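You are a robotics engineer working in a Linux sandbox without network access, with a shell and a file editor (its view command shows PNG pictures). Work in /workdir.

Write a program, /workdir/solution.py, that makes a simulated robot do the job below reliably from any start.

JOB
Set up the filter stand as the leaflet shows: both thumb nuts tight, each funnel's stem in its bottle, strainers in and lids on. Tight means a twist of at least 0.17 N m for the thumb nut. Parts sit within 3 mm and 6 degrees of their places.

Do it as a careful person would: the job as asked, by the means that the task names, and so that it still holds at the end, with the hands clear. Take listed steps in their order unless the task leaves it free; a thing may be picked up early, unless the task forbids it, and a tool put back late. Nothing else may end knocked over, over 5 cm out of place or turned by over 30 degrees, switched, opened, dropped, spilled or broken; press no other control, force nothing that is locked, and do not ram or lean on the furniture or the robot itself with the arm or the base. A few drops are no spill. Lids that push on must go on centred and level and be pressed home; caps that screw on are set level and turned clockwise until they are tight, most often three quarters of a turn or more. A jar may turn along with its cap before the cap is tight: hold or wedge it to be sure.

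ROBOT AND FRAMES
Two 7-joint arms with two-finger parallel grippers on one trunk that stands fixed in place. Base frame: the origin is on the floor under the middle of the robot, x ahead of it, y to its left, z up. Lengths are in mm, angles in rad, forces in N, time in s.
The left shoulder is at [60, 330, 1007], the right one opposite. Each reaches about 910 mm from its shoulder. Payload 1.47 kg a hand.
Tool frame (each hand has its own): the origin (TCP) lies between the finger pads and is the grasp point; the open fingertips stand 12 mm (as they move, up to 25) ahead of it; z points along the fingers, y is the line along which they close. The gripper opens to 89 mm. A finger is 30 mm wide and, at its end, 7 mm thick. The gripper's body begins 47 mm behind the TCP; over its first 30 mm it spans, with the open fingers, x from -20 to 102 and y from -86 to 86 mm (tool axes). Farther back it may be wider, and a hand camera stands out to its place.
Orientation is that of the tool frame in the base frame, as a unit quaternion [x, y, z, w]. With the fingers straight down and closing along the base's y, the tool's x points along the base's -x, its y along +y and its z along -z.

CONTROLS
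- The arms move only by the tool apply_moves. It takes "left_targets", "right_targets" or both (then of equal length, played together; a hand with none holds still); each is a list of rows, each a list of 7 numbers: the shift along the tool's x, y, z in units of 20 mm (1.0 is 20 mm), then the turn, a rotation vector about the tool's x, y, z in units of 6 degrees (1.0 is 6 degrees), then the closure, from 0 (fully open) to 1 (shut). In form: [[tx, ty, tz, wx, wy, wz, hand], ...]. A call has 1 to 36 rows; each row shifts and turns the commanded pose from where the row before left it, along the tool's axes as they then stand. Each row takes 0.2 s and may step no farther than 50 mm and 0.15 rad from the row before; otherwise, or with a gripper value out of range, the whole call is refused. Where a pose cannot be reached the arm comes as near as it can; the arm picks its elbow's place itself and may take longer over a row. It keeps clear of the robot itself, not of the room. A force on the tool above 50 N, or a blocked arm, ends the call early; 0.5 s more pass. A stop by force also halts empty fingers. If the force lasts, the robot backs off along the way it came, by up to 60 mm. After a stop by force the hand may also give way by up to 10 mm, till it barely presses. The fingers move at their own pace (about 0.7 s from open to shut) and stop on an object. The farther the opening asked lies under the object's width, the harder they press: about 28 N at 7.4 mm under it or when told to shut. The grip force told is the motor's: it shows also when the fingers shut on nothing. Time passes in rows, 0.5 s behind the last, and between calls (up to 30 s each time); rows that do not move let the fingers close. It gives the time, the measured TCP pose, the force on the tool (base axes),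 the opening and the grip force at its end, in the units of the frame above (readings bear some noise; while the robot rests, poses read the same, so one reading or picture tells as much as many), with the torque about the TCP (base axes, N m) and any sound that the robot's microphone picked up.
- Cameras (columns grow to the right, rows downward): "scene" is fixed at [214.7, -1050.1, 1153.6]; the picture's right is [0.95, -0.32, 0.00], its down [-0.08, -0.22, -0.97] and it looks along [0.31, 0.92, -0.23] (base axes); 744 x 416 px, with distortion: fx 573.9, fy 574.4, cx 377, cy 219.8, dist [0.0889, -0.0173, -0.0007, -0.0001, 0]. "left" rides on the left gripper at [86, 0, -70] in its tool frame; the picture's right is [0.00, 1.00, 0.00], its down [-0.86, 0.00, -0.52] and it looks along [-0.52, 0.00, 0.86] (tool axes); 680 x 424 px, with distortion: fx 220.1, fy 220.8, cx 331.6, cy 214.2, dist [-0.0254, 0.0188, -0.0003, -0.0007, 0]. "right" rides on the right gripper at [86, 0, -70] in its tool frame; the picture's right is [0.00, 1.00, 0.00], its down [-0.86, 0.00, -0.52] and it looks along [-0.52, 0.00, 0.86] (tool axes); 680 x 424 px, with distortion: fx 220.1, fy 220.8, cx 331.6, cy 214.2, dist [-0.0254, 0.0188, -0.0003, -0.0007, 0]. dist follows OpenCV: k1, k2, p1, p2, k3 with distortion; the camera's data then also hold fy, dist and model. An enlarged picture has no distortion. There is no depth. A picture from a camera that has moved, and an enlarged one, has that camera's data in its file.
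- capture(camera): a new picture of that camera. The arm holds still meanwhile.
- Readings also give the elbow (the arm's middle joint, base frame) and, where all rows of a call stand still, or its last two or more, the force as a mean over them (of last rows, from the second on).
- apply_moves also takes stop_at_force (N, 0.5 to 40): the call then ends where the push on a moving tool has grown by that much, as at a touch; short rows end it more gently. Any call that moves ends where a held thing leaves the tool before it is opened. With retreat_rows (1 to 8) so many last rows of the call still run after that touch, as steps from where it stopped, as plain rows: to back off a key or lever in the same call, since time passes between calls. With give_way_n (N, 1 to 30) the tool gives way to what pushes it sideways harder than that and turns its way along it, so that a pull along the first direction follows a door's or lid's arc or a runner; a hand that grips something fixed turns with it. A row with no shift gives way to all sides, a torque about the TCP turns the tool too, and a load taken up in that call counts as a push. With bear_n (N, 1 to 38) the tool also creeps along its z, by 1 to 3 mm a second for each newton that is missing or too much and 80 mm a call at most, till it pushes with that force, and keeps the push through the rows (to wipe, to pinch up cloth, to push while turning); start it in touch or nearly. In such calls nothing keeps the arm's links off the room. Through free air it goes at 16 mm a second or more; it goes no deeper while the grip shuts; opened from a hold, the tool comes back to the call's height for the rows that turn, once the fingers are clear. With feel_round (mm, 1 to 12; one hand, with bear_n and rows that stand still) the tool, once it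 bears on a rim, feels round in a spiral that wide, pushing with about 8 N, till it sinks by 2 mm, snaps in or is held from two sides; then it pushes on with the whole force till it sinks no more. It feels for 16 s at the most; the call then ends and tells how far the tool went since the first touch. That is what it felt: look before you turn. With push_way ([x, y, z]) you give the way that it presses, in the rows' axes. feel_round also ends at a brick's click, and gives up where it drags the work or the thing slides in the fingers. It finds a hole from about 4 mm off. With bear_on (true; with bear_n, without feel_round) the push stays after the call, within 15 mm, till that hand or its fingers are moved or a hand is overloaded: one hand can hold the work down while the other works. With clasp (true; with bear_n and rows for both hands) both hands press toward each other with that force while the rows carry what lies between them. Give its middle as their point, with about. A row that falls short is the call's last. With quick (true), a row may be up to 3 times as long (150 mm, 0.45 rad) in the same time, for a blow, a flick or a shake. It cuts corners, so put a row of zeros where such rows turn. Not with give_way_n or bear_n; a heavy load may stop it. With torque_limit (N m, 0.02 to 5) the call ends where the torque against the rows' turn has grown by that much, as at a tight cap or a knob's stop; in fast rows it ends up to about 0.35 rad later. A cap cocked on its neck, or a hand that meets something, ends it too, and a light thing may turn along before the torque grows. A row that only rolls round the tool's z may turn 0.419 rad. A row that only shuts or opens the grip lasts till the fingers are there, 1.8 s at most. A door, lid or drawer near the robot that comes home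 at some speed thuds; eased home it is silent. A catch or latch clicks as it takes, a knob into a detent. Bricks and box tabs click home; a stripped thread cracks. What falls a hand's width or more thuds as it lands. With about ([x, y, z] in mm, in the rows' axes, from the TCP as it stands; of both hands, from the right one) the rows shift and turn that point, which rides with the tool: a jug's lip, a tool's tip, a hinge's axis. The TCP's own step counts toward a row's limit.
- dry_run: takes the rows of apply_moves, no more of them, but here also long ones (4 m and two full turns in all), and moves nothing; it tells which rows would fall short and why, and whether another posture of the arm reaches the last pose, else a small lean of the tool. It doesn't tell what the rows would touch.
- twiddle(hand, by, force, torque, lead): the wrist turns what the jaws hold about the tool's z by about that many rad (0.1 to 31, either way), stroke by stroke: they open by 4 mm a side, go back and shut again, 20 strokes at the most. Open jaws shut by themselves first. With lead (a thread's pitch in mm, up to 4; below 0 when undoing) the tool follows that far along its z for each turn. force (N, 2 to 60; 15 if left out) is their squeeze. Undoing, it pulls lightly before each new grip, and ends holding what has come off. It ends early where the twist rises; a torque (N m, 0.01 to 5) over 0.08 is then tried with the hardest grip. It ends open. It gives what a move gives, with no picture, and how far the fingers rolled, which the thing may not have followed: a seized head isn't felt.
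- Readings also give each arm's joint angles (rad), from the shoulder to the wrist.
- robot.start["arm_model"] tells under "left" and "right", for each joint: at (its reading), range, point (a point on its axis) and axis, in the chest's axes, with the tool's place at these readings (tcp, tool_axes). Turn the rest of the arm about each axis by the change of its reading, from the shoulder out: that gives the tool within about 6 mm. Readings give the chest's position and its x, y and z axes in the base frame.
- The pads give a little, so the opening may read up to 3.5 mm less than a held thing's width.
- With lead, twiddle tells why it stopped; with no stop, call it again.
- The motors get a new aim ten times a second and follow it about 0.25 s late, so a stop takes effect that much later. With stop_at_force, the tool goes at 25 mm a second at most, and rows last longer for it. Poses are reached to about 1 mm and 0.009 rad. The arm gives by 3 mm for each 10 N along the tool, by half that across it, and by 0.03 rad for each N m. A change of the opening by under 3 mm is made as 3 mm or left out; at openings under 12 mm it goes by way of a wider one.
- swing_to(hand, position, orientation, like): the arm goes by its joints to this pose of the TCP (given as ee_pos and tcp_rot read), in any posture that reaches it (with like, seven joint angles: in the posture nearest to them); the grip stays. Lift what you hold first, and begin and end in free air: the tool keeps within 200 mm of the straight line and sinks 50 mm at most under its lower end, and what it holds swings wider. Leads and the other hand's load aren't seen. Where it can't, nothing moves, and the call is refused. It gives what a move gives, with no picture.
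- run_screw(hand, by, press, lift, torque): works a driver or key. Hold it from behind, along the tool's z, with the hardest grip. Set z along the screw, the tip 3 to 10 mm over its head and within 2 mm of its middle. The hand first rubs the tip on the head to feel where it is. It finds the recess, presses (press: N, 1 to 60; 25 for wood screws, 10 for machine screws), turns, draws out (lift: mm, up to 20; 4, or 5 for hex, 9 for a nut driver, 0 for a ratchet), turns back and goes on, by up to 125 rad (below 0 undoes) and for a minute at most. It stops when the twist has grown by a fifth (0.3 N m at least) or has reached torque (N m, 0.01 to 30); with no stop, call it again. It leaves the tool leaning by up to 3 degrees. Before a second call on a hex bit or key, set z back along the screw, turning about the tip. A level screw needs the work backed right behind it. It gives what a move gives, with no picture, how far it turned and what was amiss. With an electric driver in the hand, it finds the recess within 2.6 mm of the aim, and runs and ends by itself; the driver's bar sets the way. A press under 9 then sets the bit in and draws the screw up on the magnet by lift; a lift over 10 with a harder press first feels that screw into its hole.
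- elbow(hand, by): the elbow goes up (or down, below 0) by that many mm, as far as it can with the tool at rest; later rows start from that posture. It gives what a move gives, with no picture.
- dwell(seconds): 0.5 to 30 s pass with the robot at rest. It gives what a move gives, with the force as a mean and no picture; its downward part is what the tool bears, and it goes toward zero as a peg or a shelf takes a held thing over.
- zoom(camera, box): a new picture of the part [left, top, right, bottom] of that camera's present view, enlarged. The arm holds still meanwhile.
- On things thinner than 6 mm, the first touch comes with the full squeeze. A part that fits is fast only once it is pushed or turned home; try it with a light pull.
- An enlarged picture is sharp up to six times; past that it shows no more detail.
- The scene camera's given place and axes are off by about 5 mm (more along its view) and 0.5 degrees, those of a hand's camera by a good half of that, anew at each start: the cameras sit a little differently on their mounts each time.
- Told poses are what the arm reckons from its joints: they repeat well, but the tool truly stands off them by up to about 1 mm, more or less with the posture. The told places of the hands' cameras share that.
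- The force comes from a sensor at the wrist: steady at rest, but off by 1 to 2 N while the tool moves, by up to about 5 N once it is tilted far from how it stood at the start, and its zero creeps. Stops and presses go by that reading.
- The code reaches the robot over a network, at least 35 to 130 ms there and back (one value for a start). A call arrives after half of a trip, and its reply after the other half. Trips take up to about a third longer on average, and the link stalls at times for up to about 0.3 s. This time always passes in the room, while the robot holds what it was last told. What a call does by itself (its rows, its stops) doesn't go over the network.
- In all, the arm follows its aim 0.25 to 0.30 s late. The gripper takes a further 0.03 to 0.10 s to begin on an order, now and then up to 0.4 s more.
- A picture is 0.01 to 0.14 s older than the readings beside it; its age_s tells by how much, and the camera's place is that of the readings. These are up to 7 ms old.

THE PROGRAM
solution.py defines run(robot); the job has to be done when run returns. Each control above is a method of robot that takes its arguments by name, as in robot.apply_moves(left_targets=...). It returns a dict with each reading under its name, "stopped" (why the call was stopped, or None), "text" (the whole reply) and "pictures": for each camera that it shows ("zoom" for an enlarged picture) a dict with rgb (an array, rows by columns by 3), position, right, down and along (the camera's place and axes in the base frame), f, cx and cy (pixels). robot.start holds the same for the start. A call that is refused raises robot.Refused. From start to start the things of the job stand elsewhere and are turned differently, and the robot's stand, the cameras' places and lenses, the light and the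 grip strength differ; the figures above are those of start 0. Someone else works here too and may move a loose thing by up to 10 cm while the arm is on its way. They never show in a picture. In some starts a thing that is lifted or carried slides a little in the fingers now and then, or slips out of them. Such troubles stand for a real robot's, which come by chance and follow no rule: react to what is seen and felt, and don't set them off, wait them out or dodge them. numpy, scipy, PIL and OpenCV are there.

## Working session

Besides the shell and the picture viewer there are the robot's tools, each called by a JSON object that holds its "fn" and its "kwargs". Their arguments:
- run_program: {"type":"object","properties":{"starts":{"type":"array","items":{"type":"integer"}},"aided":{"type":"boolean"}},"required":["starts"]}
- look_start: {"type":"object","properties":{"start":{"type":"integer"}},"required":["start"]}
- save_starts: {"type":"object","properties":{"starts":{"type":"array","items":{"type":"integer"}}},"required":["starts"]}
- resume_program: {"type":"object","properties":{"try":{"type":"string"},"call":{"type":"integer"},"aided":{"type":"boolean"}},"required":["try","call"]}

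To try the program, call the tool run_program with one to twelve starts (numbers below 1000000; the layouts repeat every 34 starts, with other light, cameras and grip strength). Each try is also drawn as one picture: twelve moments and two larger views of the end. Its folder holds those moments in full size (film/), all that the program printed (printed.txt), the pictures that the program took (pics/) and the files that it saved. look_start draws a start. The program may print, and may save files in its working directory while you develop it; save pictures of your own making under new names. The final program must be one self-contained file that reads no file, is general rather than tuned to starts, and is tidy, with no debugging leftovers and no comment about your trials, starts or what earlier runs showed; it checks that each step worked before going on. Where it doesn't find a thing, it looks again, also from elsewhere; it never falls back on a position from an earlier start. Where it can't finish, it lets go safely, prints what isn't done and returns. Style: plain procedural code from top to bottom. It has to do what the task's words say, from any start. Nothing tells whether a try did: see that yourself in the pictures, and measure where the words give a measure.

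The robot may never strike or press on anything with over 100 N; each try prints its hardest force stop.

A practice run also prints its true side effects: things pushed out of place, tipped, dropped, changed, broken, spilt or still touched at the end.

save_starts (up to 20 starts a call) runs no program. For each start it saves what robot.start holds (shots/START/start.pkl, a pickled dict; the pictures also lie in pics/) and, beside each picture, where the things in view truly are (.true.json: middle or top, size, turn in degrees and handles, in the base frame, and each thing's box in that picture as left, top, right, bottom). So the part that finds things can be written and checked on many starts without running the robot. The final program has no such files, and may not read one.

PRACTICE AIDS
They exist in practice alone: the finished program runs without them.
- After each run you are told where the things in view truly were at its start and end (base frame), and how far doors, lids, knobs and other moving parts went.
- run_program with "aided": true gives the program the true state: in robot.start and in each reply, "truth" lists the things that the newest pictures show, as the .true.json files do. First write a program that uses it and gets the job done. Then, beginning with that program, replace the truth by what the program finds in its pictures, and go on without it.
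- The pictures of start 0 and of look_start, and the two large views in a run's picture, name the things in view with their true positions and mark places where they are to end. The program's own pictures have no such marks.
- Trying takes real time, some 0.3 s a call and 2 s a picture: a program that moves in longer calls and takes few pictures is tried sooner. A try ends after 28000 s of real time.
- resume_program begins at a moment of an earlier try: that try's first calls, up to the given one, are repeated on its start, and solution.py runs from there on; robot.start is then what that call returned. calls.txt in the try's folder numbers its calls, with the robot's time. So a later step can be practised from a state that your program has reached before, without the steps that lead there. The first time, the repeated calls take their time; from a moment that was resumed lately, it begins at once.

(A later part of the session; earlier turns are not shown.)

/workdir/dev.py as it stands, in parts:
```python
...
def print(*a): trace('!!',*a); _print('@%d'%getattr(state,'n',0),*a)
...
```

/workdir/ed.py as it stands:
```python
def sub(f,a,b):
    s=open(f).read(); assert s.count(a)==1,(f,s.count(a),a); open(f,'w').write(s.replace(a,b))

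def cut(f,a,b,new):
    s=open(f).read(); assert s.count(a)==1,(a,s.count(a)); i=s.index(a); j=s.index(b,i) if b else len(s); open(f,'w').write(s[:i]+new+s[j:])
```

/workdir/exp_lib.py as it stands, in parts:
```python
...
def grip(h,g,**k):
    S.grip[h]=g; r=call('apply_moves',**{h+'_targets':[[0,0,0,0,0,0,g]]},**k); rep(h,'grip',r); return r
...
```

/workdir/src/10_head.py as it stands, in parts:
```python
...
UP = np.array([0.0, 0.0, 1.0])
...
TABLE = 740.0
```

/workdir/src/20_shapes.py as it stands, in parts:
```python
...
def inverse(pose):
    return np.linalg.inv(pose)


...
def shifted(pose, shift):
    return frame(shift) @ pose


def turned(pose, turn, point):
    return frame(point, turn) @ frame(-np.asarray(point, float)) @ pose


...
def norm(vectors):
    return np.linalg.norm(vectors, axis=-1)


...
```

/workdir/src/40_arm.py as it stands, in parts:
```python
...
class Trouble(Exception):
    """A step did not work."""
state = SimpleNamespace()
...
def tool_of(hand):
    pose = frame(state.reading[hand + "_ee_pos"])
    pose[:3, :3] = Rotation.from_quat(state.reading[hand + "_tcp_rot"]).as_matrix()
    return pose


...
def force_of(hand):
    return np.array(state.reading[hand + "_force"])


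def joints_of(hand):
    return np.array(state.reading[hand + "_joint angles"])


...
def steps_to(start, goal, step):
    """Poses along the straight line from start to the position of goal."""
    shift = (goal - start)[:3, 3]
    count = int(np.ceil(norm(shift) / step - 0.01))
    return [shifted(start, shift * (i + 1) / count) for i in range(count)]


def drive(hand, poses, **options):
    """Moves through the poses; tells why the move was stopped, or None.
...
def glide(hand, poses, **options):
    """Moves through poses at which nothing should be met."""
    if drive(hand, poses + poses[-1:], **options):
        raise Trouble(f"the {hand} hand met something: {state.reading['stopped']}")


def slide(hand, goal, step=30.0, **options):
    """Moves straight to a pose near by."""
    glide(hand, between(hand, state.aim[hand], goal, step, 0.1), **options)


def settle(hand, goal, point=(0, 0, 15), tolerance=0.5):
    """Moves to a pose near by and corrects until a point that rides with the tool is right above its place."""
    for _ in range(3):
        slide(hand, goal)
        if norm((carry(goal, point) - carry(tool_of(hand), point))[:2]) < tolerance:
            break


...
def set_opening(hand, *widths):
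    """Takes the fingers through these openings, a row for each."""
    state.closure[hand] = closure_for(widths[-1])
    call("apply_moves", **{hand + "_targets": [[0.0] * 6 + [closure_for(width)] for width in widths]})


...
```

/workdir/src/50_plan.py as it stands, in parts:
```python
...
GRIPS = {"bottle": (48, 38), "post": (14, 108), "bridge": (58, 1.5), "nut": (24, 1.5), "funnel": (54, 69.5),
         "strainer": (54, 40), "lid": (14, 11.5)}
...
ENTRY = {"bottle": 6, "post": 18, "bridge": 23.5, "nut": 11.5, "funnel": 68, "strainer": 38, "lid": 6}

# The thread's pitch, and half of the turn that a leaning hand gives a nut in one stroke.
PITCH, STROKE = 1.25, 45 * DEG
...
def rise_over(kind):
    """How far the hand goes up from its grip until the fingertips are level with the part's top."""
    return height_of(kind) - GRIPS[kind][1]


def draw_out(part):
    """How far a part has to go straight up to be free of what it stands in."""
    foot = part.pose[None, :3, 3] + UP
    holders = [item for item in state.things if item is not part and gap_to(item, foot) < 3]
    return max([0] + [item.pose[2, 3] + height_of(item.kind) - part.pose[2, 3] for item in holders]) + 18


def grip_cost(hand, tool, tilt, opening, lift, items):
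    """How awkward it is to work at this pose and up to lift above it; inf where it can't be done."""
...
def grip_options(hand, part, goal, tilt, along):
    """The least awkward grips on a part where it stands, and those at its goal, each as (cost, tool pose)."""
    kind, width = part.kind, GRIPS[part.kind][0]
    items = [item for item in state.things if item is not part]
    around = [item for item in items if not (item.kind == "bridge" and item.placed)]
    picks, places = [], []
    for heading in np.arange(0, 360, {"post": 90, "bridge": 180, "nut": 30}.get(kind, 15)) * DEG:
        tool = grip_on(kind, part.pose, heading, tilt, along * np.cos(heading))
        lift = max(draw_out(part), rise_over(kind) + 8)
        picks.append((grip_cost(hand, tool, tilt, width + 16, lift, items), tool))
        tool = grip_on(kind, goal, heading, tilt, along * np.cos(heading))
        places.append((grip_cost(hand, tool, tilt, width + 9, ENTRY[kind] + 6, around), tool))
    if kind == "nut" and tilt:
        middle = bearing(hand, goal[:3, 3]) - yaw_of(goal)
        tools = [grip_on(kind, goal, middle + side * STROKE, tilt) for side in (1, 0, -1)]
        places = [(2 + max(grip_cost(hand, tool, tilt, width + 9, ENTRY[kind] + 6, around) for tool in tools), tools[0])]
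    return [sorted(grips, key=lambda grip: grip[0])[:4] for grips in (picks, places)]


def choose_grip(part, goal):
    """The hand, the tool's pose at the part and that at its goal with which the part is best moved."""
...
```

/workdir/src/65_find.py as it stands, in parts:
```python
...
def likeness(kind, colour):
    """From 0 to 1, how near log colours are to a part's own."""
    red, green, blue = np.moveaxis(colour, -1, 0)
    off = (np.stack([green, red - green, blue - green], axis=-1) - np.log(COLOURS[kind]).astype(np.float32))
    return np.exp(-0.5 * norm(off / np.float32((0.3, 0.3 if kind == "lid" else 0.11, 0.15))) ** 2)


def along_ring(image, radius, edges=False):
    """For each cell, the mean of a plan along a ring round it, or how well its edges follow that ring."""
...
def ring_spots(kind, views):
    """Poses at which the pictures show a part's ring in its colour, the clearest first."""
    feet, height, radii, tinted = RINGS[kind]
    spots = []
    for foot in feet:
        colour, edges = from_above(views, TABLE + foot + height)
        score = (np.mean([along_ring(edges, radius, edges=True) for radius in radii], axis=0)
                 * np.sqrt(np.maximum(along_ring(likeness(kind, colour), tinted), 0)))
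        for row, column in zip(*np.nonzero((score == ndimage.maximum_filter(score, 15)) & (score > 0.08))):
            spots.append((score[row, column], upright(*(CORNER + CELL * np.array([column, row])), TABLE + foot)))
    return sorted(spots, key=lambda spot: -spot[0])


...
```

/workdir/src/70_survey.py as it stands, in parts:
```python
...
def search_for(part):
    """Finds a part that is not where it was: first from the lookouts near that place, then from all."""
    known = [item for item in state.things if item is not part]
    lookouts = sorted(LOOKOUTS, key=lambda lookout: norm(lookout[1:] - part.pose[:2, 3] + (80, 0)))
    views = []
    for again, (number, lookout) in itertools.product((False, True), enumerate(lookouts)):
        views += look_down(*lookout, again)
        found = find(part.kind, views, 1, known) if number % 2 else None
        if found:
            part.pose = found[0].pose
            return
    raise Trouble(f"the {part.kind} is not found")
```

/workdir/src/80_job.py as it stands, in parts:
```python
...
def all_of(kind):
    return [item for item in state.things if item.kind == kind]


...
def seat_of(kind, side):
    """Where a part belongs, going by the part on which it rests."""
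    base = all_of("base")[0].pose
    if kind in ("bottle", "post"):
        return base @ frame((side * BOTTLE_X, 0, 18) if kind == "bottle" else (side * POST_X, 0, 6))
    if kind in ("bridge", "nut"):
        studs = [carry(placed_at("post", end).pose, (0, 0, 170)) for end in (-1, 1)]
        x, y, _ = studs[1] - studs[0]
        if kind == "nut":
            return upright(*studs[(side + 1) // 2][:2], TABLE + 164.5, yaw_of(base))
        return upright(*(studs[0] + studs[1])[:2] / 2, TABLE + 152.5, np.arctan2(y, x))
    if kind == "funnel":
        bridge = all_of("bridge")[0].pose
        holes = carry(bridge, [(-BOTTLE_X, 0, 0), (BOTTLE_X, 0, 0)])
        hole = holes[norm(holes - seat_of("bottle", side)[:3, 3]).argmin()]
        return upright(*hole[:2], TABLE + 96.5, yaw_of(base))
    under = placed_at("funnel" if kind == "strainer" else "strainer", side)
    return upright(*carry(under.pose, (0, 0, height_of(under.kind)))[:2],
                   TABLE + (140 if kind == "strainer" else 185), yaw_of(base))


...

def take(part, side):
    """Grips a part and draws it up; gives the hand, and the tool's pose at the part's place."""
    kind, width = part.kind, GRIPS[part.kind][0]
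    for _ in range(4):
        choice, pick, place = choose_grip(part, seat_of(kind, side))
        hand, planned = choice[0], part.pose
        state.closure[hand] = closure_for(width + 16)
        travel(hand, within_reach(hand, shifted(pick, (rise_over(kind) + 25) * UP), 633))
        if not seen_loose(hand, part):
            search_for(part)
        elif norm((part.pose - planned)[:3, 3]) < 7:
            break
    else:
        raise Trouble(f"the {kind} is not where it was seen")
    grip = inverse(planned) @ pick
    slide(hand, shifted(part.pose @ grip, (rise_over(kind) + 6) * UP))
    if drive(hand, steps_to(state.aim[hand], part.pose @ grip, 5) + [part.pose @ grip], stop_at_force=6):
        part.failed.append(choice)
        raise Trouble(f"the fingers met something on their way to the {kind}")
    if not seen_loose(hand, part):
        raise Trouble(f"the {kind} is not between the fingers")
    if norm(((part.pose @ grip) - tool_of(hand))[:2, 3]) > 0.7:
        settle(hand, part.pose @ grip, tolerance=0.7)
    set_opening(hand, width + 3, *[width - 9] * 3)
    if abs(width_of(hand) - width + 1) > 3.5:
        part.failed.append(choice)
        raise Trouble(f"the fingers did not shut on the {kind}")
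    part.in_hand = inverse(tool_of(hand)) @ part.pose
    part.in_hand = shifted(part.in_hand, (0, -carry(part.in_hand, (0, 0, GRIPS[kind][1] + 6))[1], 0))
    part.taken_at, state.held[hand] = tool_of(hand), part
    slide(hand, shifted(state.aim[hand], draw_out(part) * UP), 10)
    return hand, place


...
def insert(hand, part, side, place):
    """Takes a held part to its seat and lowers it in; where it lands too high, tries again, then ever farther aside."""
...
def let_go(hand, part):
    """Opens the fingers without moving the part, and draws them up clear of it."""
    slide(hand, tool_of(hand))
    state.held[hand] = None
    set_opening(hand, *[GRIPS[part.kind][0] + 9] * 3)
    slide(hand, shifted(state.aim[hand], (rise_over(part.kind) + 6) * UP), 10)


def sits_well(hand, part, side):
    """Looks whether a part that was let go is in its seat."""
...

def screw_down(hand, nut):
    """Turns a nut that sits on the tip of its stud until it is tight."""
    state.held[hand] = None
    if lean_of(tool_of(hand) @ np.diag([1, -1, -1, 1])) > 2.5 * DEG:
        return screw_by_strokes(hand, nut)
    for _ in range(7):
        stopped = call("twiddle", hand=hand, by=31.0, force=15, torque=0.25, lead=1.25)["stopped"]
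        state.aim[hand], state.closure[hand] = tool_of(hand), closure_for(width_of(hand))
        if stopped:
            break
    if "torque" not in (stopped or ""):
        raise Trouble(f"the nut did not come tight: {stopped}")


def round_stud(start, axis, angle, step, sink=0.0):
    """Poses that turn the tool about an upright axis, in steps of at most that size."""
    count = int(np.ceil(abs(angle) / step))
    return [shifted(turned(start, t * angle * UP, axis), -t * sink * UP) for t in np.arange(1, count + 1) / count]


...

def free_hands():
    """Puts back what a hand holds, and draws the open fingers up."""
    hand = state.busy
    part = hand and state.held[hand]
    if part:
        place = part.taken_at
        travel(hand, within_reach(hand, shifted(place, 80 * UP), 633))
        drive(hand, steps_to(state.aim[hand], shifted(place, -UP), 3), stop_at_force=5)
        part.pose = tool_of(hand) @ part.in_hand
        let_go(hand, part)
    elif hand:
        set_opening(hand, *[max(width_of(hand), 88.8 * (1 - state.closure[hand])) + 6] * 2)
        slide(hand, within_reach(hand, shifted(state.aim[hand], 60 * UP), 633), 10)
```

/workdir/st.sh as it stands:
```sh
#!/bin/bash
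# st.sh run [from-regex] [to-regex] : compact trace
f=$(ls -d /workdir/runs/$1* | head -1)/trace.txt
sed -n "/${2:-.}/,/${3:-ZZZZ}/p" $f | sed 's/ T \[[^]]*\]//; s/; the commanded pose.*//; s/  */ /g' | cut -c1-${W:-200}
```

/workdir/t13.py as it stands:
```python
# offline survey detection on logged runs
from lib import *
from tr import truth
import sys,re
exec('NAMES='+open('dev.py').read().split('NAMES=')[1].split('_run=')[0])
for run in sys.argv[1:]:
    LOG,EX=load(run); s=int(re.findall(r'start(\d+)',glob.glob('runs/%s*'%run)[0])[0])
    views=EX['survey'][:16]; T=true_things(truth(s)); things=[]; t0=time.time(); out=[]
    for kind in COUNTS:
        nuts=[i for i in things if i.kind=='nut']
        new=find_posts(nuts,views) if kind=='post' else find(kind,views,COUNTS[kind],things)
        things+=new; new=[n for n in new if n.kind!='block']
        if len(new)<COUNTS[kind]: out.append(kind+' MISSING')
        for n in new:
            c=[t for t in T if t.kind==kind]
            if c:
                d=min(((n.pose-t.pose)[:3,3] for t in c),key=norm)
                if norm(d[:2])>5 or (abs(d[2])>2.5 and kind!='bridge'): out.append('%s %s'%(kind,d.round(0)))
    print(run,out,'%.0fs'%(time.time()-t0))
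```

```bash
cd /workdir
cat > /tmp/e.py <<'EOF'
from ed import *
cut('src/80_job.py','def screw_down','def free_hands','''def round_stud(start, axis, step, sink=0.0):
    """The poses of one clockwise stroke about an upright axis."""
    shares = np.linspace(0, 1, int(np.ceil(2 * STROKE / step)) + 1)
    return [shifted(turned(start, -2 * STROKE * t * UP, axis), -t * sink * UP) for t in shares]


def screw_down(hand, nut):
    """Swings the hand about the stud: lightly holding the nut until it drags, then firmly until it is tight."""
    width, start, state.held[hand] = GRIPS["nut"][0], tool_of(hand), None
    axis = (start @ nut.in_hand)[:3, 3]
    lowest, sink = start[2, 3] - (axis[2] - TABLE - 164.5) + 1, PITCH * STROKE / np.pi
    dragged = 0
    for _ in range(40):
        set_opening(hand, *[width - 1.5] * 2)
        glide(hand, round_stud(start, axis, 0.14, sink)[1:])
        twist = twist_of(hand)
        set_opening(hand, *[width + 9] * 2)
        dragged = dragged + 1 if twist - twist_of(hand) > 0.035 else 0
        start = shifted(start, -min(sink, start[2, 3] - lowest) * UP)
        glide(hand, round_stud(start, axis, 0.14)[::-1])
        if dragged == 2:
            break
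    for _ in range(4):
        idle, hardest = twist_of(hand), 0.0
        set_opening(hand, width + 3, *[width - 9] * 3)
        for pose in round_stud(start, axis, 0.04)[1:]:
            glide(hand, [pose])
            hardest = max(hardest, twist_of(hand) - idle)
            if hardest > 0.27:
                break
        if hardest > 0.21:
            return
        set_opening(hand, *[width + 9] * 2)
        glide(hand, round_stud(start, axis, 0.14)[::-1])
    raise Trouble("the nut does not come tight")


def mount(kind, side):
    """Puts a part of this kind in its place, with new tries where a step fails."""
    seat = seat_of(kind, side)
    part = min((item for item in all_of(kind) if not item.placed), key=lambda item: norm((item.pose - seat)[:2, 3]))
    for _ in range(5):
        try:
            seat = seat_of(kind, side)
            on_stud = kind == "nut" and norm((part.pose - seat)[:3, 3] * (2, 2, 1)) < 12
            hand, place = grip(part, part.pose if on_stud else seat)
            if not on_stud:
                slide(hand, shifted(state.aim[hand], draw_out(part) * UP), 10)
                insert(hand, part, side, place)
            if kind == "nut":
                screw_down(hand, part)
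            let_go(hand, part)
            if sits_well(hand, part, side):
                part.placed, part.side = True, side
                return
            print(f"The {kind} does not sit well.")
        except Trouble as trouble:
            print(f"With a {kind}: {trouble}.")
            free_hands()
    raise Trouble(f"a {kind} could not be put in its place")


''')
sub('src/80_job.py','''def take(part, side):
    """Grips a part and draws it up; gives the hand, and the tool's pose at the part's place."""
    kind, width = part.kind, GRIPS[part.kind][0]
    for _ in range(4):
        choice, pick, place = choose_grip(part, seat_of(kind, side))
''','''def grip(part, goal):
    """Shuts a hand on a part; gives that hand, and the tool's pose with the part at its goal."""
    kind, width, stays = part.kind, GRIPS[part.kind][0], goal is part.pose
    for _ in range(4):
        choice, pick, place = choose_grip(part, part.pose if stays else goal)
        pick = place if stays else pick
''')
sub('src/80_job.py','''    grip = inverse(planned) @ pick
    slide(hand, shifted(part.pose @ grip, (rise_over(kind) + 6) * UP))
    if drive(hand, steps_to(state.aim[hand], part.pose @ grip, 5) + [part.pose @ grip], stop_at_force=6):
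''','''    hold = inverse(planned) @ pick
    slide(hand, shifted(part.pose @ hold, (rise_over(kind) + 6) * UP))
    if drive(hand, steps_to(state.aim[hand], part.pose @ hold, 5) + [part.pose @ hold], stop_at_force=6):
''')
sub('src/80_job.py','''    if norm(((part.pose @ grip) - tool_of(hand))[:2, 3]) > 0.7:
        settle(hand, part.pose @ grip, tolerance=0.7)
''','''    if norm(((part.pose @ hold) - tool_of(hand))[:2, 3]) > 0.7:
        settle(hand, part.pose @ hold, tolerance=0.7)
''')
sub('src/80_job.py','''    slide(hand, shifted(state.aim[hand], draw_out(part) * UP), 10)
    return hand, place
''','''    return hand, place
''')
sub('src/50_plan.py','if kind == "nut" and tilt:','if kind == "nut":')
sub('src/50_plan.py','''        places = [(2 + max(grip_cost(hand, tool, tilt, width + 9, ENTRY[kind] + 6, around) for tool in tools), tools[0])]''','''        places = [(max(grip_cost(hand, tool, tilt, width + 9, ENTRY[kind] + 6, around) for tool in tools), tools[0])]''')
sub('src/50_plan.py',"that a leaning hand gives a nut","that the hand gives a nut")
sub('src/40_arm.py','''def joints_of(hand):''','''def twist_of(hand):
    return state.reading[hand + "_torque"][2]


def joints_of(hand):''')
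sub('src/40_arm.py','''    if drive(hand, poses + poses[-1:], **options):
        raise Trouble(f"the {hand} hand met something: {state.reading['stopped']}")
''','''    if drive(hand, poses + poses[-1:], **options) or norm(force_of(hand)) > 14:
        raise Trouble(f"the {hand} hand met something")
''')
sub('src/65_find.py','''                 * np.sqrt(np.maximum(along_ring(likeness(kind, colour), tinted), 0)))
''','''                 * np.sqrt(np.maximum(along_ring(likeness(kind, colour), tinted), 0)))
        if kind in ("funnel", "strainer"):
            score *= 1 - along_ring(likeness("rack", colour), 25.5)
''')
sub('src/70_survey.py','''    known = [item for item in state.things if item is not part]
''','''    known = [item for item in state.things if item is not part]
    if part.kind == "post":
        raise Trouble("lost")
''')
EOF
python3 /tmp/e.py && grep -n "twist_for\|twist_of" src/*.py | wc -l; python3 t13.py 009 011_start39 012_start1 012_start39 014; python3 t11.py "range(0,34,3)" 2>&1 | tail -14 | cut -c1-250; ./build.sh dev
```

```text
9
009 [] 6s
011_start39 [] 6s
012_start1 [] 7s
012_start39 [] 6s
014 [] 6s
0 bo:r0 bo:r0 po:r32 po:r16 br:r0 nu:r16 nu:r0 fu:l16 fu:l24 st:l8 st:l16 li:r8 li:l16 6s
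3 bo:l0 bo:r0 po:l16 po:r0 br:l0 nu:l0 nu:r0 fu:l8 fu:l8 st:l8 st:l8 li:l8 li:l8 6s
6 bo:r0 bo:r0 po:r0 po:r16 br:l0 nu:r0 nu:l16 fu:l8 fu:l0 st:l0 st:l24 li:l0 li:l0 4s
9 bo:r0 bo:r0 po:r0 po:r0 br:l0 nu:r0 nu:r0 fu:l16 fu:l8 st:l8 st:l0 li:l8 li:l0 4s
12 bo:r24 bo:r8 po:r56 po:r8 br:r40 nu:r48 nu:r8 fu:r40 fu:l32 st:l24 st:l24 li:l24 li:r24 5s
15 bo:r0 bo:r0 po:r32 po:r8 br:r0 nu:r0 nu:r0 fu:r16 fu:l24 st:l16 st:l16 li:r0 li:r16 6s
18 bo:r16 bo:r0 po:l32 po:r0 br:l0 nu:l16 nu:r0 fu:l8 fu:l16 st:l8 st:l0 li:l8 li:l0 6s
21 bo:r0 bo:r0 po:r16 po:r0 br:l16 nu:r24 nu:r0 fu:l32 fu:l16 st:r16 st:l16 li:l24 li:l8 6s
24 bo:l8 bo:r8 po:r32 po:r16 br:l8 nu:l40 nu:r0 fu:l16 fu:l8 st:l16 st:l16 li:l16 li:l0 5s
27 bo:r0 bo:r0 po:r8 po:r8 br:r0 nu:r16 nu:r0 fu:r8 fu:l16 st:r8 st:l8 li:r0 li:l8 5s
30 bo:r0 bo:r0 po:r16 po:r16 br:l0 nu:r0 nu:r16 fu:l16 fu:l8 st:l8 st:l40 li:l8 li:l0 5s
33 bo:l0 bo:r0 po:l32 po:r0 br:r0 nu:l16 nu:r0 fu:l0 fu:l0 st:l0 st:l0 li:l0 li:r8 6s
1421 solution.py
```

{"fn": "run_program", "kwargs": {"starts": [0,1,2,3,4,6,7,8]}}

```text
start 0: the program ran to its end; ended at 1197 s after 588 calls; force stops 0; side effects: none; picture: runs/017_start0/film.png
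truly, at the start (base frame, mm): filter stand base middle [625.0, -41.0, 752.0], turned -99.0 degrees; funnel bridge middle [488.0, -21.0, 756.0], turned 92.0 degrees; square post middle [763.0, -267.0, 831.0], turned -95.0 degrees; catch bottle middle [472.0, -190.0, 786.0], turned 127.0 degrees; plastic funnel middle [751.0, 33.0, 781.0], turned -13.0 degrees; cone strainer middle [590.0, 302.0, 765.0], turned -148.0 degrees; strainer lid middle [477.0, 322.0, 754.0], turned -69.0 degrees; square post middle [757.0, -327.0, 831.0], turned -95.0 degrees; catch bottle middle [596.0, -205.0, 786.0], turned -145.0 degrees; plastic funnel middle [775.0, 171.0, 791.0], turned -99.0 degrees; cone strainer middle [696.0, 184.0, 803.0], turned -99.0 degrees; strainer lid middle [461.0, 233.0, 754.0], turned 99.0 degrees; thumb nut middle [716.0, -263.0, 772.0], turned -95.0 degrees; thumb nut middle [710.0, -323.0, 772.0], turned -95.0 degrees; funnel rack middle [742.0, 217.0, 779.0], turned -99.0 degrees; tube connector middle [470.0, -513.0, 746.0], turned 180.0 degrees
truly, at the end (base frame, mm): filter stand base middle [625.0, -41.0, 752.0], turned -99.0 degrees; funnel bridge middle [625.0, -40.0, 899.0], turned 81.0 degrees; square post middle [639.0, 46.0, 831.0], turned -9.0 degrees; catch bottle middle [620.0, -76.0, 804.0], turned 102.0 degrees; plastic funnel middle [631.0, -7.0, 878.0], turned -82.0 degrees; cone strainer middle [621.0, -77.0, 904.0], turned 172.0 degrees; strainer lid middle [477.0, 322.0, 754.0], turned -69.0 degrees; square post middle [611.0, -128.0, 831.0], turned -11.0 degrees; catch bottle middle [631.0, -5.0, 804.0], turned 175.0 degrees; plastic funnel middle [620.0, -77.0, 878.0], turned -168.0 degrees; cone strainer middle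 [632.0, -7.0, 904.0], turned -138.0 degrees; strainer lid middle [459.0, 242.0, 754.0], turned 98.0 degrees; thumb nut middle [639.0, 46.0, 911.0], turned -30.0 degrees; thumb nut middle [611.0, -128.0, 911.0], turned -39.0 degrees; funnel rack middle [742.0, 217.0, 779.0], turned -99.0 degrees; bridge rest middle [492.0, -40.0, 745.0], turned -90.0 degrees
@520 With a lid: the place for the lid is not seen.
@535 With a lid: the place for the lid is not seen.
@550 With a lid: the place for the lid is not seen.
@567 With a lid: the place for the lid is not seen.
@582 With a lid: the place for the lid is not seen.
@587 Stopped: a lid could not be put in its place. Not done: lid, lid.

start 1: the program ran to its end; ended at 1329 s after 640 calls; force stops 0; side effects: none; picture: runs/017_start1/film.png
truly, at the start (base frame, mm): filter stand base middle [679.0, -57.0, 752.0], turned 168.0 degrees; funnel bridge middle [497.0, -161.0, 751.0], turned -91.0 degrees; square post middle [702.0, -169.0, 831.0], turned -91.0 degrees; catch bottle middle [488.0, -319.0, 786.0], turned -25.0 degrees; plastic funnel middle [605.0, 73.0, 781.0], turned 176.0 degrees; cone strainer middle [635.0, 427.0, 765.0], turned -166.0 degrees; strainer lid middle [546.0, 393.0, 754.0], turned 101.0 degrees; square post middle [701.0, -229.0, 831.0], turned -91.0 degrees; catch bottle middle [781.0, -276.0, 786.0], turned -78.0 degrees; plastic funnel middle [472.0, 248.0, 781.0], turned -26.0 degrees; cone strainer middle [736.0, 91.0, 765.0], turned -172.0 degrees; strainer lid middle [465.0, 139.0, 754.0], turned -90.0 degrees; thumb nut middle [655.0, -168.0, 772.0], turned -91.0 degrees; thumb nut middle [654.0, -228.0, 772.0], turned -91.0 degrees; bridge rest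 middle [500.0, 0.0, 745.0], turned -90.0 degrees; funnel rack middle [660.0, 250.0, 779.0], turned -90.0 degrees
truly, at the end (base frame, mm): filter stand base middle [679.0, -57.0, 752.0], turned 168.0 degrees; funnel bridge middle [678.0, -57.0, 899.0], turned 169.0 degrees; square post middle [765.0, -75.0, 831.0], turned 168.0 degrees; catch bottle middle [644.0, -50.0, 804.0], turned -6.0 degrees; plastic funnel middle [712.0, -63.0, 878.0], turned 105.0 degrees; cone strainer middle [643.0, -50.0, 904.0], turned 169.0 degrees; strainer lid middle [546.0, 393.0, 754.0], turned 101.0 degrees; square post middle [592.0, -39.0, 831.0], turned -104.0 degrees; catch bottle middle [714.0, -64.0, 804.0], turned -74.0 degrees; plastic funnel middle [643.0, -50.0, 878.0], turned -23.0 degrees; cone strainer middle [713.0, -63.0, 904.0], turned -168.0 degrees; strainer lid middle [713.0, -63.0, 938.0], turned -102.0 degrees; thumb nut middle [765.0, -75.0, 911.0], turned -97.0 degrees; thumb nut middle [592.0, -39.0, 911.0], turned -31.0 degrees; tube connector middle [470.0, -463.0, 746.0], turned 180.0 degrees; tube connector middle [507.0, -441.0, 746.0], turned 180.0 degrees
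@451 With a funnel: the fingers did not shut on the funnel.
@560 The lid does not sit well.
@581 The lid does not sit well.
@600 The lid does not sit well.
@618 The lid does not sit well.
@638 The lid does not sit well.
@638 Stopped: a lid could not be put in its place. Not done: lid, lid.

start 2: the program ran to its end; ended at 1351 s after 636 calls; force stops 0; side effects: none; picture: runs/017_start2/film.png
truly, at the start (base frame, mm): filter stand base middle [580.0, 89.0, 752.0], turned 150.0 degrees; funnel bridge middle [346.0, -52.0, 752.0], turned 93.0 degrees; square post middle [629.0, -65.0, 831.0], turned -81.0 degrees; catch bottle middle [460.0, -122.0, 786.0], turned 128.0 degrees; plastic funnel middle [660.0, 459.0, 781.0], turned -4.0 degrees; cone strainer middle [530.0, 471.0, 765.0], turned -91.0 degrees; strainer lid middle [420.0, 346.0, 754.0], turned -67.0 degrees; square post middle [638.0, -124.0, 831.0], turned -81.0 degrees; catch bottle middle [459.0, -216.0, 786.0], turned -101.0 degrees; plastic funnel middle [453.0, 456.0, 781.0], turned -166.0 degrees; cone strainer middle [751.0, 349.0, 765.0], turned 141.0 degrees; strainer lid middle [404.0, 182.0, 754.0], turned -58.0 degrees; thumb nut middle [583.0, -72.0, 772.0], turned -81.0 degrees; thumb nut middle [592.0, -131.0, 772.0], turned -81.0 degrees; post block middle [612.0, -98.0, 756.0], turned -81.0 degrees; bridge rest middle [400.0, 50.0, 745.0], turned -90.0 degrees
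truly, at the end (base frame, mm): filter stand base middle [580.0, 89.0, 752.0], turned 150.0 degrees; funnel bridge middle [579.0, 88.0, 899.0], turned 150.0 degrees; square post middle [656.0, 45.0, 831.0], turned -30.0 degrees; catch bottle middle [612.0, 71.0, 804.0], turned 143.0 degrees; plastic funnel middle [611.0, 70.0, 878.0], turned -34.0 degrees; cone strainer middle [551.0, 106.0, 904.0], turned -151.0 degrees; strainer lid middle [552.0, 105.0, 938.0], turned -98.0 degrees; square post middle [503.0, 132.0, 831.0], turned -122.0 degrees; catch bottle middle [549.0, 107.0, 804.0], turned -85.0 degrees; plastic funnel middle [550.0, 106.0, 878.0], turned 165.0 degrees; cone strainer middle [612.0, 70.0, 904.0], turned 112.0 degrees; strainer lid middle [613.0, 69.0, 938.0], turned 32.0 degrees; thumb nut middle [656.0, 45.0, 911.0], turned -28.0 degrees; thumb nut middle [503.0, 132.0, 911.0], turned -14.0 degrees; funnel rack middle [560.0, 300.0, 779.0], turned -90.0 degrees; amber feed bottle middle [575.0, -485.0, 795.0], turned -90.0 degrees
@633 The filter stand is set up.

start 3: the simulator could not run this start; take another

start 4: the simulator could not run this start; take another

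start 6: the program ran to its end; ended at 1148 s after 576 calls; force stops 0; side effects: none; picture: runs/017_start6/film.png
truly, at the start (base frame, mm): filter stand base middle [577.0, 82.0, 752.0], turned -79.0 degrees; funnel bridge middle [385.0, 165.0, 746.0], turned 92.0 degrees; square post middle [658.0, -139.0, 831.0], turned -102.0 degrees; catch bottle middle [492.0, -203.0, 786.0], turned -72.0 degrees; plastic funnel middle [719.0, 153.0, 781.0], turned -154.0 degrees; cone strainer middle [814.0, 398.0, 765.0], turned -110.0 degrees; strainer lid middle [484.0, 398.0, 754.0], turned 167.0 degrees; square post middle [645.0, -197.0, 831.0], turned -102.0 degrees; catch bottle middle [477.0, -99.0, 786.0], turned 71.0 degrees; plastic funnel middle [535.0, 511.0, 781.0], turned 125.0 degrees; cone strainer middle [570.0, 310.0, 803.0], turned -90.0 degrees; strainer lid middle [474.0, 290.0, 754.0], turned -82.0 degrees; thumb nut middle [612.0, -129.0, 772.0], turned -102.0 degrees; thumb nut middle [599.0, -187.0, 772.0], turned -102.0 degrees; post block middle [630.0, -163.0, 756.0], turned -102.0 degrees; bridge rest middle [450.0, 100.0, 745.0], turned -90.0 degrees
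truly, at the end (base frame, mm): filter stand base middle [577.0, 82.0, 752.0], turned -79.0 degrees; funnel bridge middle [577.0, 83.0, 899.0], turned 101.0 degrees; square post middle [594.0, -4.0, 831.0], turned -79.0 degrees; catch bottle middle [570.0, 119.0, 804.0], turned -1.0 degrees; plastic funnel middle [583.0, 47.0, 878.0], turned 113.0 degrees; cone strainer middle [571.0, 116.0, 904.0], turned -143.0 degrees; strainer lid middle [484.0, 398.0, 754.0], turned 167.0 degrees; square post middle [560.0, 169.0, 831.0], turned -81.0 degrees; catch bottle middle [584.0, 48.0, 804.0], turned 37.0 degrees; plastic funnel middle [571.0, 117.0, 878.0], turned 46.0 degrees; cone strainer middle [584.0, 46.0, 904.0], turned -124.0 degrees; strainer lid middle [585.0, 46.0, 938.0], turned -115.0 degrees; thumb nut middle [594.0, -4.0, 911.0], turned -57.0 degrees; thumb nut middle [560.0, 169.0, 911.0], turned -52.0 degrees; funnel rack middle [609.0, 348.0, 779.0], turned -90.0 degrees; tube connector middle [420.0, -363.0, 746.0], turned 180.0 degrees
@545 With a lid: the lid is not between the fingers.
@552 With a lid: the lid is not between the fingers.
@559 With a lid: the lid is not between the fingers.
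@566 With a lid: the lid is not between the fingers.
@573 With a lid: the lid is not between the fingers.
@575 Stopped: a lid could not be put in its place. Not done: lid.

start 7: the simulator could not run this start; take another

start 8: the program did not end by itself; ended at 169 s after 122 calls; force stops 0; side effects: filter post is still touched; picture: runs/017_start8/film.png
truly, at the start (base frame, mm): filter stand base middle [657.0, -46.0, 752.0], turned -85.0 degrees; funnel bridge middle [519.0, -34.0, 756.0], turned -71.0 degrees; square post middle [720.0, -236.0, 831.0], turned -123.0 degrees; catch bottle middle [533.0, -191.0, 786.0], turned 74.0 degrees; plastic funnel middle [703.0, 221.0, 791.0], turned -97.0 degrees; cone strainer middle [516.0, 264.0, 765.0], turned -105.0 degrees; strainer lid middle [491.0, 182.0, 754.0], turned 167.0 degrees; square post middle [687.0, -286.0, 831.0], turned -123.0 degrees; catch bottle middle [846.0, -363.0, 786.0], turned 129.0 degrees; plastic funnel middle [694.0, 141.0, 791.0], turned -97.0 degrees; cone strainer middle [761.0, 26.0, 765.0], turned 81.0 degrees; strainer lid middle [589.0, 368.0, 754.0], turned 124.0 degrees; thumb nut middle [681.0, -210.0, 772.0], turned -123.0 degrees; thumb nut middle [648.0, -260.0, 772.0], turned -123.0 degrees; tube connector middle [470.0, -513.0, 746.0], turned 180.0 degrees; tube connector middle [507.0, -491.0, 746.0], turned 180.0 degrees
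truly, at the end (base frame, mm): filter stand base middle [657.0, -46.0, 752.0], turned -85.0 degrees; funnel bridge middle [519.0, -34.0, 756.0], turned -71.0 degrees; square post middle [666.0, -135.0, 875.0], turned -175.0 degrees; catch bottle middle [661.0, -82.0, 804.0], turned 4.0 degrees; plastic funnel middle [703.0, 221.0, 791.0], turned -97.0 degrees; cone strainer middle [516.0, 264.0, 765.0], turned -105.0 degrees; strainer lid middle [491.0, 182.0, 754.0], turned 167.0 degrees; square post middle [687.0, -286.0, 831.0], turned -123.0 degrees; catch bottle middle [655.0, -10.0, 804.0], turned 58.0 degrees; plastic funnel middle [694.0, 141.0, 791.0], turned -97.0 degrees; cone strainer middle [761.0, 26.0, 765.0], turned 81.0 degrees; strainer lid middle [589.0, 368.0, 754.0], turned 124.0 degrees; thumb nut middle [681.0, -210.0, 772.0], turned -123.0 degrees; thumb nut middle [648.0, -260.0, 772.0], turned -123.0 degrees; post block middle [685.0, -248.0, 756.0], turned -123.0 degrees; bridge rest middle [512.0, -53.0, 745.0], turned -85.0 degrees
```

```bash
cd /workdir; free -m; ls -la runs/017_*/ | grep -v "^d\|total" | head -60; du -sh runs; df -h . | tail -1; dmesg 2>/dev/null | tail -3; cat /sys/fs/cgroup/memory.events 2>/dev/null; cat /sys/fs/cgroup/memory.max /sys/fs/cgroup/memory.peak 2>/dev/null; tail -3 runs/017_start8/trace.txt | cut -c1-200
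```

```text
               total        used        free      shared  buff/cache   available
Mem:            3984         350        3583          13         272        3634
Swap:              0           0           0
runs/017_start0/:
-rw-r--r--  1 agent agent   13304 Jan  1  1970 calls.txt
-rw-r--r--  1 agent agent  144718 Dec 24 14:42 ck.pkl
-rw-r--r--  1 agent agent 1307264 Jan  1  1970 film.png
-rw-r--r--  1 agent agent 6798999 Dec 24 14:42 log.pkl
-rw-r--r--  1 agent agent     331 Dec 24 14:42 printed.txt
-rw-r--r--  1 agent agent   68013 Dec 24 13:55 solution.py
-rw-r--r--  1 agent agent   92771 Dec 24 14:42 trace.txt

runs/017_start1/:
-rw-r--r--  1 agent agent   14538 Jan  1  1970 calls.txt
-rw-r--r--  1 agent agent  144880 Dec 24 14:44 ck.pkl
-rw-r--r--  1 agent agent 1345025 Jan  1  1970 film.png
-rw-r--r--  1 agent agent 7777490 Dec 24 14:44 log.pkl
-rw-r--r--  1 agent agent     291 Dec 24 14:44 printed.txt
-rw-r--r--  1 agent agent   68013 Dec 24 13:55 solution.py
-rw-r--r--  1 agent agent  100122 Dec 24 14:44 trace.txt

runs/017_start2/:
-rw-r--r--  1 agent agent   14544 Jan  1  1970 calls.txt
-rw-r--r--  1 agent agent  158063 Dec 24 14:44 ck.pkl
-rw-r--r--  1 agent agent 1355784 Jan  1  1970 film.png
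-rw-r--r--  1 agent agent 6117044 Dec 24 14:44 log.pkl
-rw-r--r--  1 agent agent      33 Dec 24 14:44 printed.txt
-rw-r--r--  1 agent agent   68013 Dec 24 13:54 solution.py
-rw-r--r--  1 agent agent   97522 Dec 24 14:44 trace.txt

runs/017_start3/:
-rw-r--r--  1 agent agent     0 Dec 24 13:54 printed.txt
-rw-r--r--  1 agent agent 68013 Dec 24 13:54 solution.py
-rw-r--r--  1 agent agent 79650 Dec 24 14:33 trace.txt

runs/017_start4/:
-rw-r--r--  1 agent agent    59 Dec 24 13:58 printed.txt
-rw-r--r--  1 agent agent 68013 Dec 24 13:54 solution.py
-rw-r--r--  1 agent agent 72835 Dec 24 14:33 trace.txt

runs/017_start6/:
-rw-r--r--  1 agent agent   13009 Jan  1  1970 calls.txt
-rw-r--r--  1 agent agent  158063 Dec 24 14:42 ck.pkl
-rw-r--r--  1 agent agent 1263496 Jan  1  1970 film.png
-rw-r--r--  1 agent agent 7196325 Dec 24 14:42 log.pkl
-rw-r--r--  1 agent agent     331 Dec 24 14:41 printed.txt
-rw-r--r--  1 agent agent   68013 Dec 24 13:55 solution.py
-rw-r--r--  1 agent agent   87006 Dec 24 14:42 trace.txt

runs/017_start7/:
-rw-r--r--  1 agent agent    53 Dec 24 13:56 printed.txt
-rw-r--r--  1 agent agent 68013 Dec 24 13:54 solution.py
-rw-r--r--  1 agent agent 49518 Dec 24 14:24 trace.txt

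runs/017_start8/:
-rw-r--r--  1 agent agent    2368 Jan  1  1970 calls.txt
-rw-r--r--  1 agent agent 1355110 Jan  1  1970 film.png
-rw-r--r--  1 agent agent       0 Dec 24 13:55 printed.txt
-rw-r--r--  1 agent agent   68013 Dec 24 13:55 solution.py
-rw-r--r--  1 agent agent   18568 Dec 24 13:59 trace.txt
840M	runs
/dev/vda        252G  2.5G   79G   3% /
   #120 164s set_opening r 4 [719.8, -238.3, 880.2] F [0.0, -0.2, 0.0] T [0.08, 0.07, 0.01] w 14.0 25.0 Ey -307 J [ 0.1  0.7  0.   1.3  0.1  1.  -0.9] 
   #121 165s mount r 5 [719.6, -238.4, 918.1] F [0.2, -0.6, -0.8] T [0.09, 0.04, 0.01] w 14.0 24.6 Ey -307 J [ 0.1  0.7  0.   1.3  0.1  1.1 -0.9] 
   #122 169s travel r 14 [664.2, -135.9, 924.2] F [0.2, -0.4, -0.7] T [0.05, 0.04, 0.01] w 14.0 25.0 Ey -261 J [ 0.4  0.5 -0.1  1.5  0.   1.   0.2] 
```

```bash
cd /workdir && cat runs/017_start4/printed.txt runs/017_start7/printed.txt; for r in 017_start0 017_start1 017_start6; do echo $r; W=170 ./st.sh $r "===== lid" | grep "fit\|!!\|grip\|depth\|inhand" | head -22; done
```

```text
@131 With a bridge: the bridge is not seen in the fingers.
@51 With a bottle: the bottle is out of the fingers.
017_start0
 grip right tilt 8 along 0 head 75 66 0.6s
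 fit115 @511 seen_loose lid [460.9 233.54 740. ] r[0. 0. 0.] d [-1. -0.4 0. ] s 0.62 n 340
 #512 1080s grip r 5 [460.1, 231.4, 798.9] F [0.4, 1.1, -0.4] w 30.4 0.0 Ey -147 J [ 0.7 0.9 0.3 1.3 -0.2 0.9 -0.2] 
 #513 1082s grip r 6 [460.2, 232.3, 778.4] F [0.5, 1.5, -0.1] w 30.4 0.0 Ey -144 J [ 0.7 0.9 0.3 1.3 -0.3 0.8 -0.2] 
 fit116 @514 seen_loose lid [461.11 233.9 740. ] r[0. 0. 0.] d [0.2 0.4 0. ] s 0.54 n 248
 fit117 @519 look_in_hand lid [460.82 233.71 832.32] r[-0.28 0.53 0.06] d [-0.1 0.3 1. ] s 0.60 n 274
 fit118 @519 look_in_hand lid [460.79 233.75 832.38] r[-0.18 0.89 0. ] d [-0.2 0.4 1.1] s 0.61 n 268
 inhand [ 0.58 -0.05 -0.94] [ 0.38 -0.32 -0. ]
 fit119 @520 look_at_seat strainer [632.85 -6.34 877.58] r[ 1.11 0.84 -39.07] d [0. 0. 0.] s 0.00 n 0
 fit120 @520 look_at_seat strainer [632.85 -6.34 877.58] r[ 1.11 0.84 -39.07] d [0. 0. 0.] s 0.00 n 0
!! With a lid: the place for the lid is not seen.
 grip right tilt 8 along 0 head 75 66 0.6s
 fit121 @527 seen_loose lid [460.96 236.48 740.72] r[-0.21 0.44 0.05] d [-0. 0.8 0. ] s 0.49 n 322
 #528 1104s grip r 2 [461.4, 235.6, 800.6] F [0.4, 1.4, -0.2] w 29.6 0.1 Ey -145 J [ 0.7 0.9 0.3 1.3 -0.2 0.9 -0.3] 
 #529 1106s grip r 6 [460.9, 235.2, 778.6] F [0.1, 1.4, 0.2] w 29.6 0.1 Ey -140 J [ 0.7 0.9 0.3 1.3 -0.2 0.9 -0.2] 
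 fit122 @530 seen_loose lid [460.89 236.93 740.72] r[-0.21 0.44 0.05] d [-0.1 0.5 0. ] s 0.45 n 248
 fit123 @534 look_in_hand lid [460.45 235.85 827.74] r[-0.24 0.59 0.07] d [ 0. -0.4 -0.5] s 0.61 n 270
 fit124 @534 look_in_hand lid [460.44 235.85 827.74] r[-0.22 0.63 0.06] d [-0. -0.4 -0.5] s 0.61 n 270
 inhand [-0.43 0.13 0.42] [ 0.06 0.02 -0. ]
 fit125 @535 look_at_seat strainer [632.85 -6.34 877.58] r[ 1.11 0.84 -39.07] d [0. 0. 0.] s 0.00 n 0
 fit126 @535 look_at_seat strainer [632.85 -6.34 877.58] r[ 1.11 0.84 -39.07] d [0. 0. 0.] s 0.00 n 0
!! With a lid: the place for the lid is not seen.
017_start1
 grip right tilt 16 along 0 head 60 19 0.7s
 fit116 @542 seen_loose lid [463.59 137.79 740. ] r[0. 0. 0.] d [-0.2 -1.7 0. ] s 0.49 n 298
 #543 1204s grip r 2 [462.3, 135.5, 801.5] F [-0.6, -0.6, -0.8] w 30.4 0.0 Ey -211 J [ 0.6 0.6 0.3 1.9 -0.2 0.4 -0.1] 
 #544 1206s grip r 6 [462.3, 135.7, 779.5] F [-0.5, -0.7, -0.6] w 30.4 0.1 Ey -205 J [ 0.6 0.6 0.3 1.9 -0.2 0.4 -0.1] 
 fit117 @545 seen_loose lid [464.18 138.24 740. ] r[0. 0. 0.] d [0.6 0.4 0. ] s 0.48 n 258
 fit118 @549 look_in_hand lid [692.77 -68.57 955.66] r[ -0.03 0.82 -40.62] d [-2.3 0.5 -1. ] s 0.60 n 280
 fit119 @549 look_in_hand lid [692.75 -68.54 955.62] r[ 0.1 0.96 -40.86] d [-2.3 0.6 -1.1] s 0.60 n 278
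 inhand [-1.93 -0.88 0.53] [ 0.79 -0.6 -0. ]
 fit120 @550 look_at_seat strainer [710.66 -63.8 880. ] r[0. 0. 3.6] d [-0.9 -0.1 0. ] s 0.45 n 538
 fit121 @550 look_at_seat strainer [710.66 -63.8 880. ] r[0. 0. 3.6] d [-0.9 -0.1 0. ] s 0.45 n 538
 depth [ 0.33 -0.09 -1.83]
 fit122 @560 sits_well lid [711.34 -63.48 925. ] r[ 0. 0. -40.56] d [0.4 0.4 0. ] s 0.41 n 290
 fit123 @560 sits_well lid [710.67 -63.67 922.36] r[ -0.3 0.59 -40.56] d [-0.3 0.2 -2.6] s 0.65 n 288
!! The lid does not sit well.
 grip right tilt 16 along 0 head 4 19 0.5s
 fit124 @562 seen_loose lid [710.76 -63.32 922.36] r[ -0.3 0.59 -40.56] d [0.1 0.3 0. ] s 0.63 n 290
 #563 1232s grip r 2 [708.7, -63.4, 983.5] F [-0.6, -0.6, -0.5] w 29.7 0.0 Ey -248 J [ 0.4 0.6 0.1 1.2 -0.1 1.1 0.4] 
 #564 1234s grip r 6 [709.2, -63.7, 962.3] F [-0.4, -0.7, -0.5] w 29.7 0.0 Ey -248 J [ 0.4 0.6 0.1 1.2 -0.1 1. 0.4] 
 fit125 @565 seen_loose lid [710.63 -63.38 922.36] r[ -0.3 0.59 -40.56] d [-0.1 -0.1 0. ] s 0.60 n 244
 fit126 @572 look_in_hand lid [692.5 -68.85 957.62] r[ 0.75 -0.01 -26.1 ] d [-0.1 0.8 0.3] s 0.60 n 246
 fit127 @572 look_in_hand lid [692.5 -68.83 957.62] r[ 0.81 0.03 -26.19] d [-0.1 0.8 0.3] s 0.60 n 246
 inhand [ 0.31 -0.66 -0.22] [ 0.32 -0.09 -0. ]
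017_start6
 grip left tilt 0 along 0 head 0 -34 0.7s
 fit108 @520 seen_loose lid [473.85 288.7 740. ] r[0. 0. 0.] d [-1.6 -0. 0. ] s 0.58 n 332
 #521 1070s grip l 2 [473.7, 289.3, 797.5] F [-0.2, 0.0, 1.2] w 30.0 0.1 Ey 315 J [ 0.3 0.1 -0.2 2.4 0. 0.6 0.1] 
 #522 1072s grip l 6 [474.1, 287.9, 776.2] F [-0.1, -0.2, 0.9] w 30.0 0.0 Ey 310 J [ 0.3 0.2 -0.2 2.4 0. 0.5 0.1] 
 fit109 @523 seen_loose lid [474.09 288.71 740. ] r[0. 0. 0.] d [0.2 0. 0. ] s 0.44 n 176
 fit110 @530 look_in_hand lid [583.32 44.32 954.8 ] r[ -0.5 0.3 -33.6] d [-1.6 -0.9 -1. ] s 0.59 n 252
 fit111 @530 look_in_hand lid [583.3 44.33 954.76] r[ -0.5 0.33 -33.6 ] d [-1.6 -0.9 -1. ] s 0.59 n 252
 inhand [-0.77 1.59 1. ] [-0.14 -0.17 -0. ]
 fit112 @531 look_at_seat strainer [583.84 44.87 880. ] r[ 0. 0. -33.95] d [-1.9 -0.1 0. ] s 0.38 n 406
 fit113 @531 look_at_seat strainer [583.84 44.87 880. ] r[ 0. 0. -33.95] d [-1.9 -0.1 0. ] s 0.38 n 406
 depth [ 0.68 0.17 -2.12]
 fit114 @538 sits_well lid [585.27 44.54 925. ] r[ 0. 0. -33.6] d [ 0.7 -0.5 0. ] s 0.46 n 318
 fit115 @538 sits_well lid [584.6 45.01 922.76] r[ 0.12 0.14 -33.6 ] d [ 0.1 -0. -2.2] s 0.68 n 312
 grip left tilt 0 along 0 head 15 -19 0.5s
 fit116 @542 seen_loose lid [485.1 396.41 740. ] r[0. 0. 0.] d [-0.8 0.2 0. ] s 0.50 n 268
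 #543 1103s grip l 2 [485.2, 396.5, 798.2] F [0.2, 0.2, 1.3] w 29.6 0.0 Ey 349 J [-0.2 0.2 0.1 2.4 -0. 0.6 0.1] 
 #544 1105s grip l 6 [485.2, 396.4, 776.4] F [0.3, 0.0, 1.1] w 29.6 0.1 Ey 352 J [-0.2 0.2 0.1 2.4 -0. 0.5 0.1] 
 fit117 @545 seen_loose lid [485.81 399.9 740. ] r[0. 0. 0.] d [0.7 3.5 0. ] s 0.12 n 84
!! With a lid: the lid is not between the fingers.
 grip left tilt 0 along 0 head 15 -19 0.5s
 fit118 @549 seen_loose lid [485.12 396.31 740. ] r[0. 0. 0.] d [ 0. -0.1 0. ] s 0.50 n 276
 #550 1112s grip l 2 [485.0, 396.4, 797.9] F [0.2, 0.0, 1.3] w 29.6 0.0 Ey 348 J [-0.2 0.2 0.1 2.4 -0. 0.6 0.1] 
```

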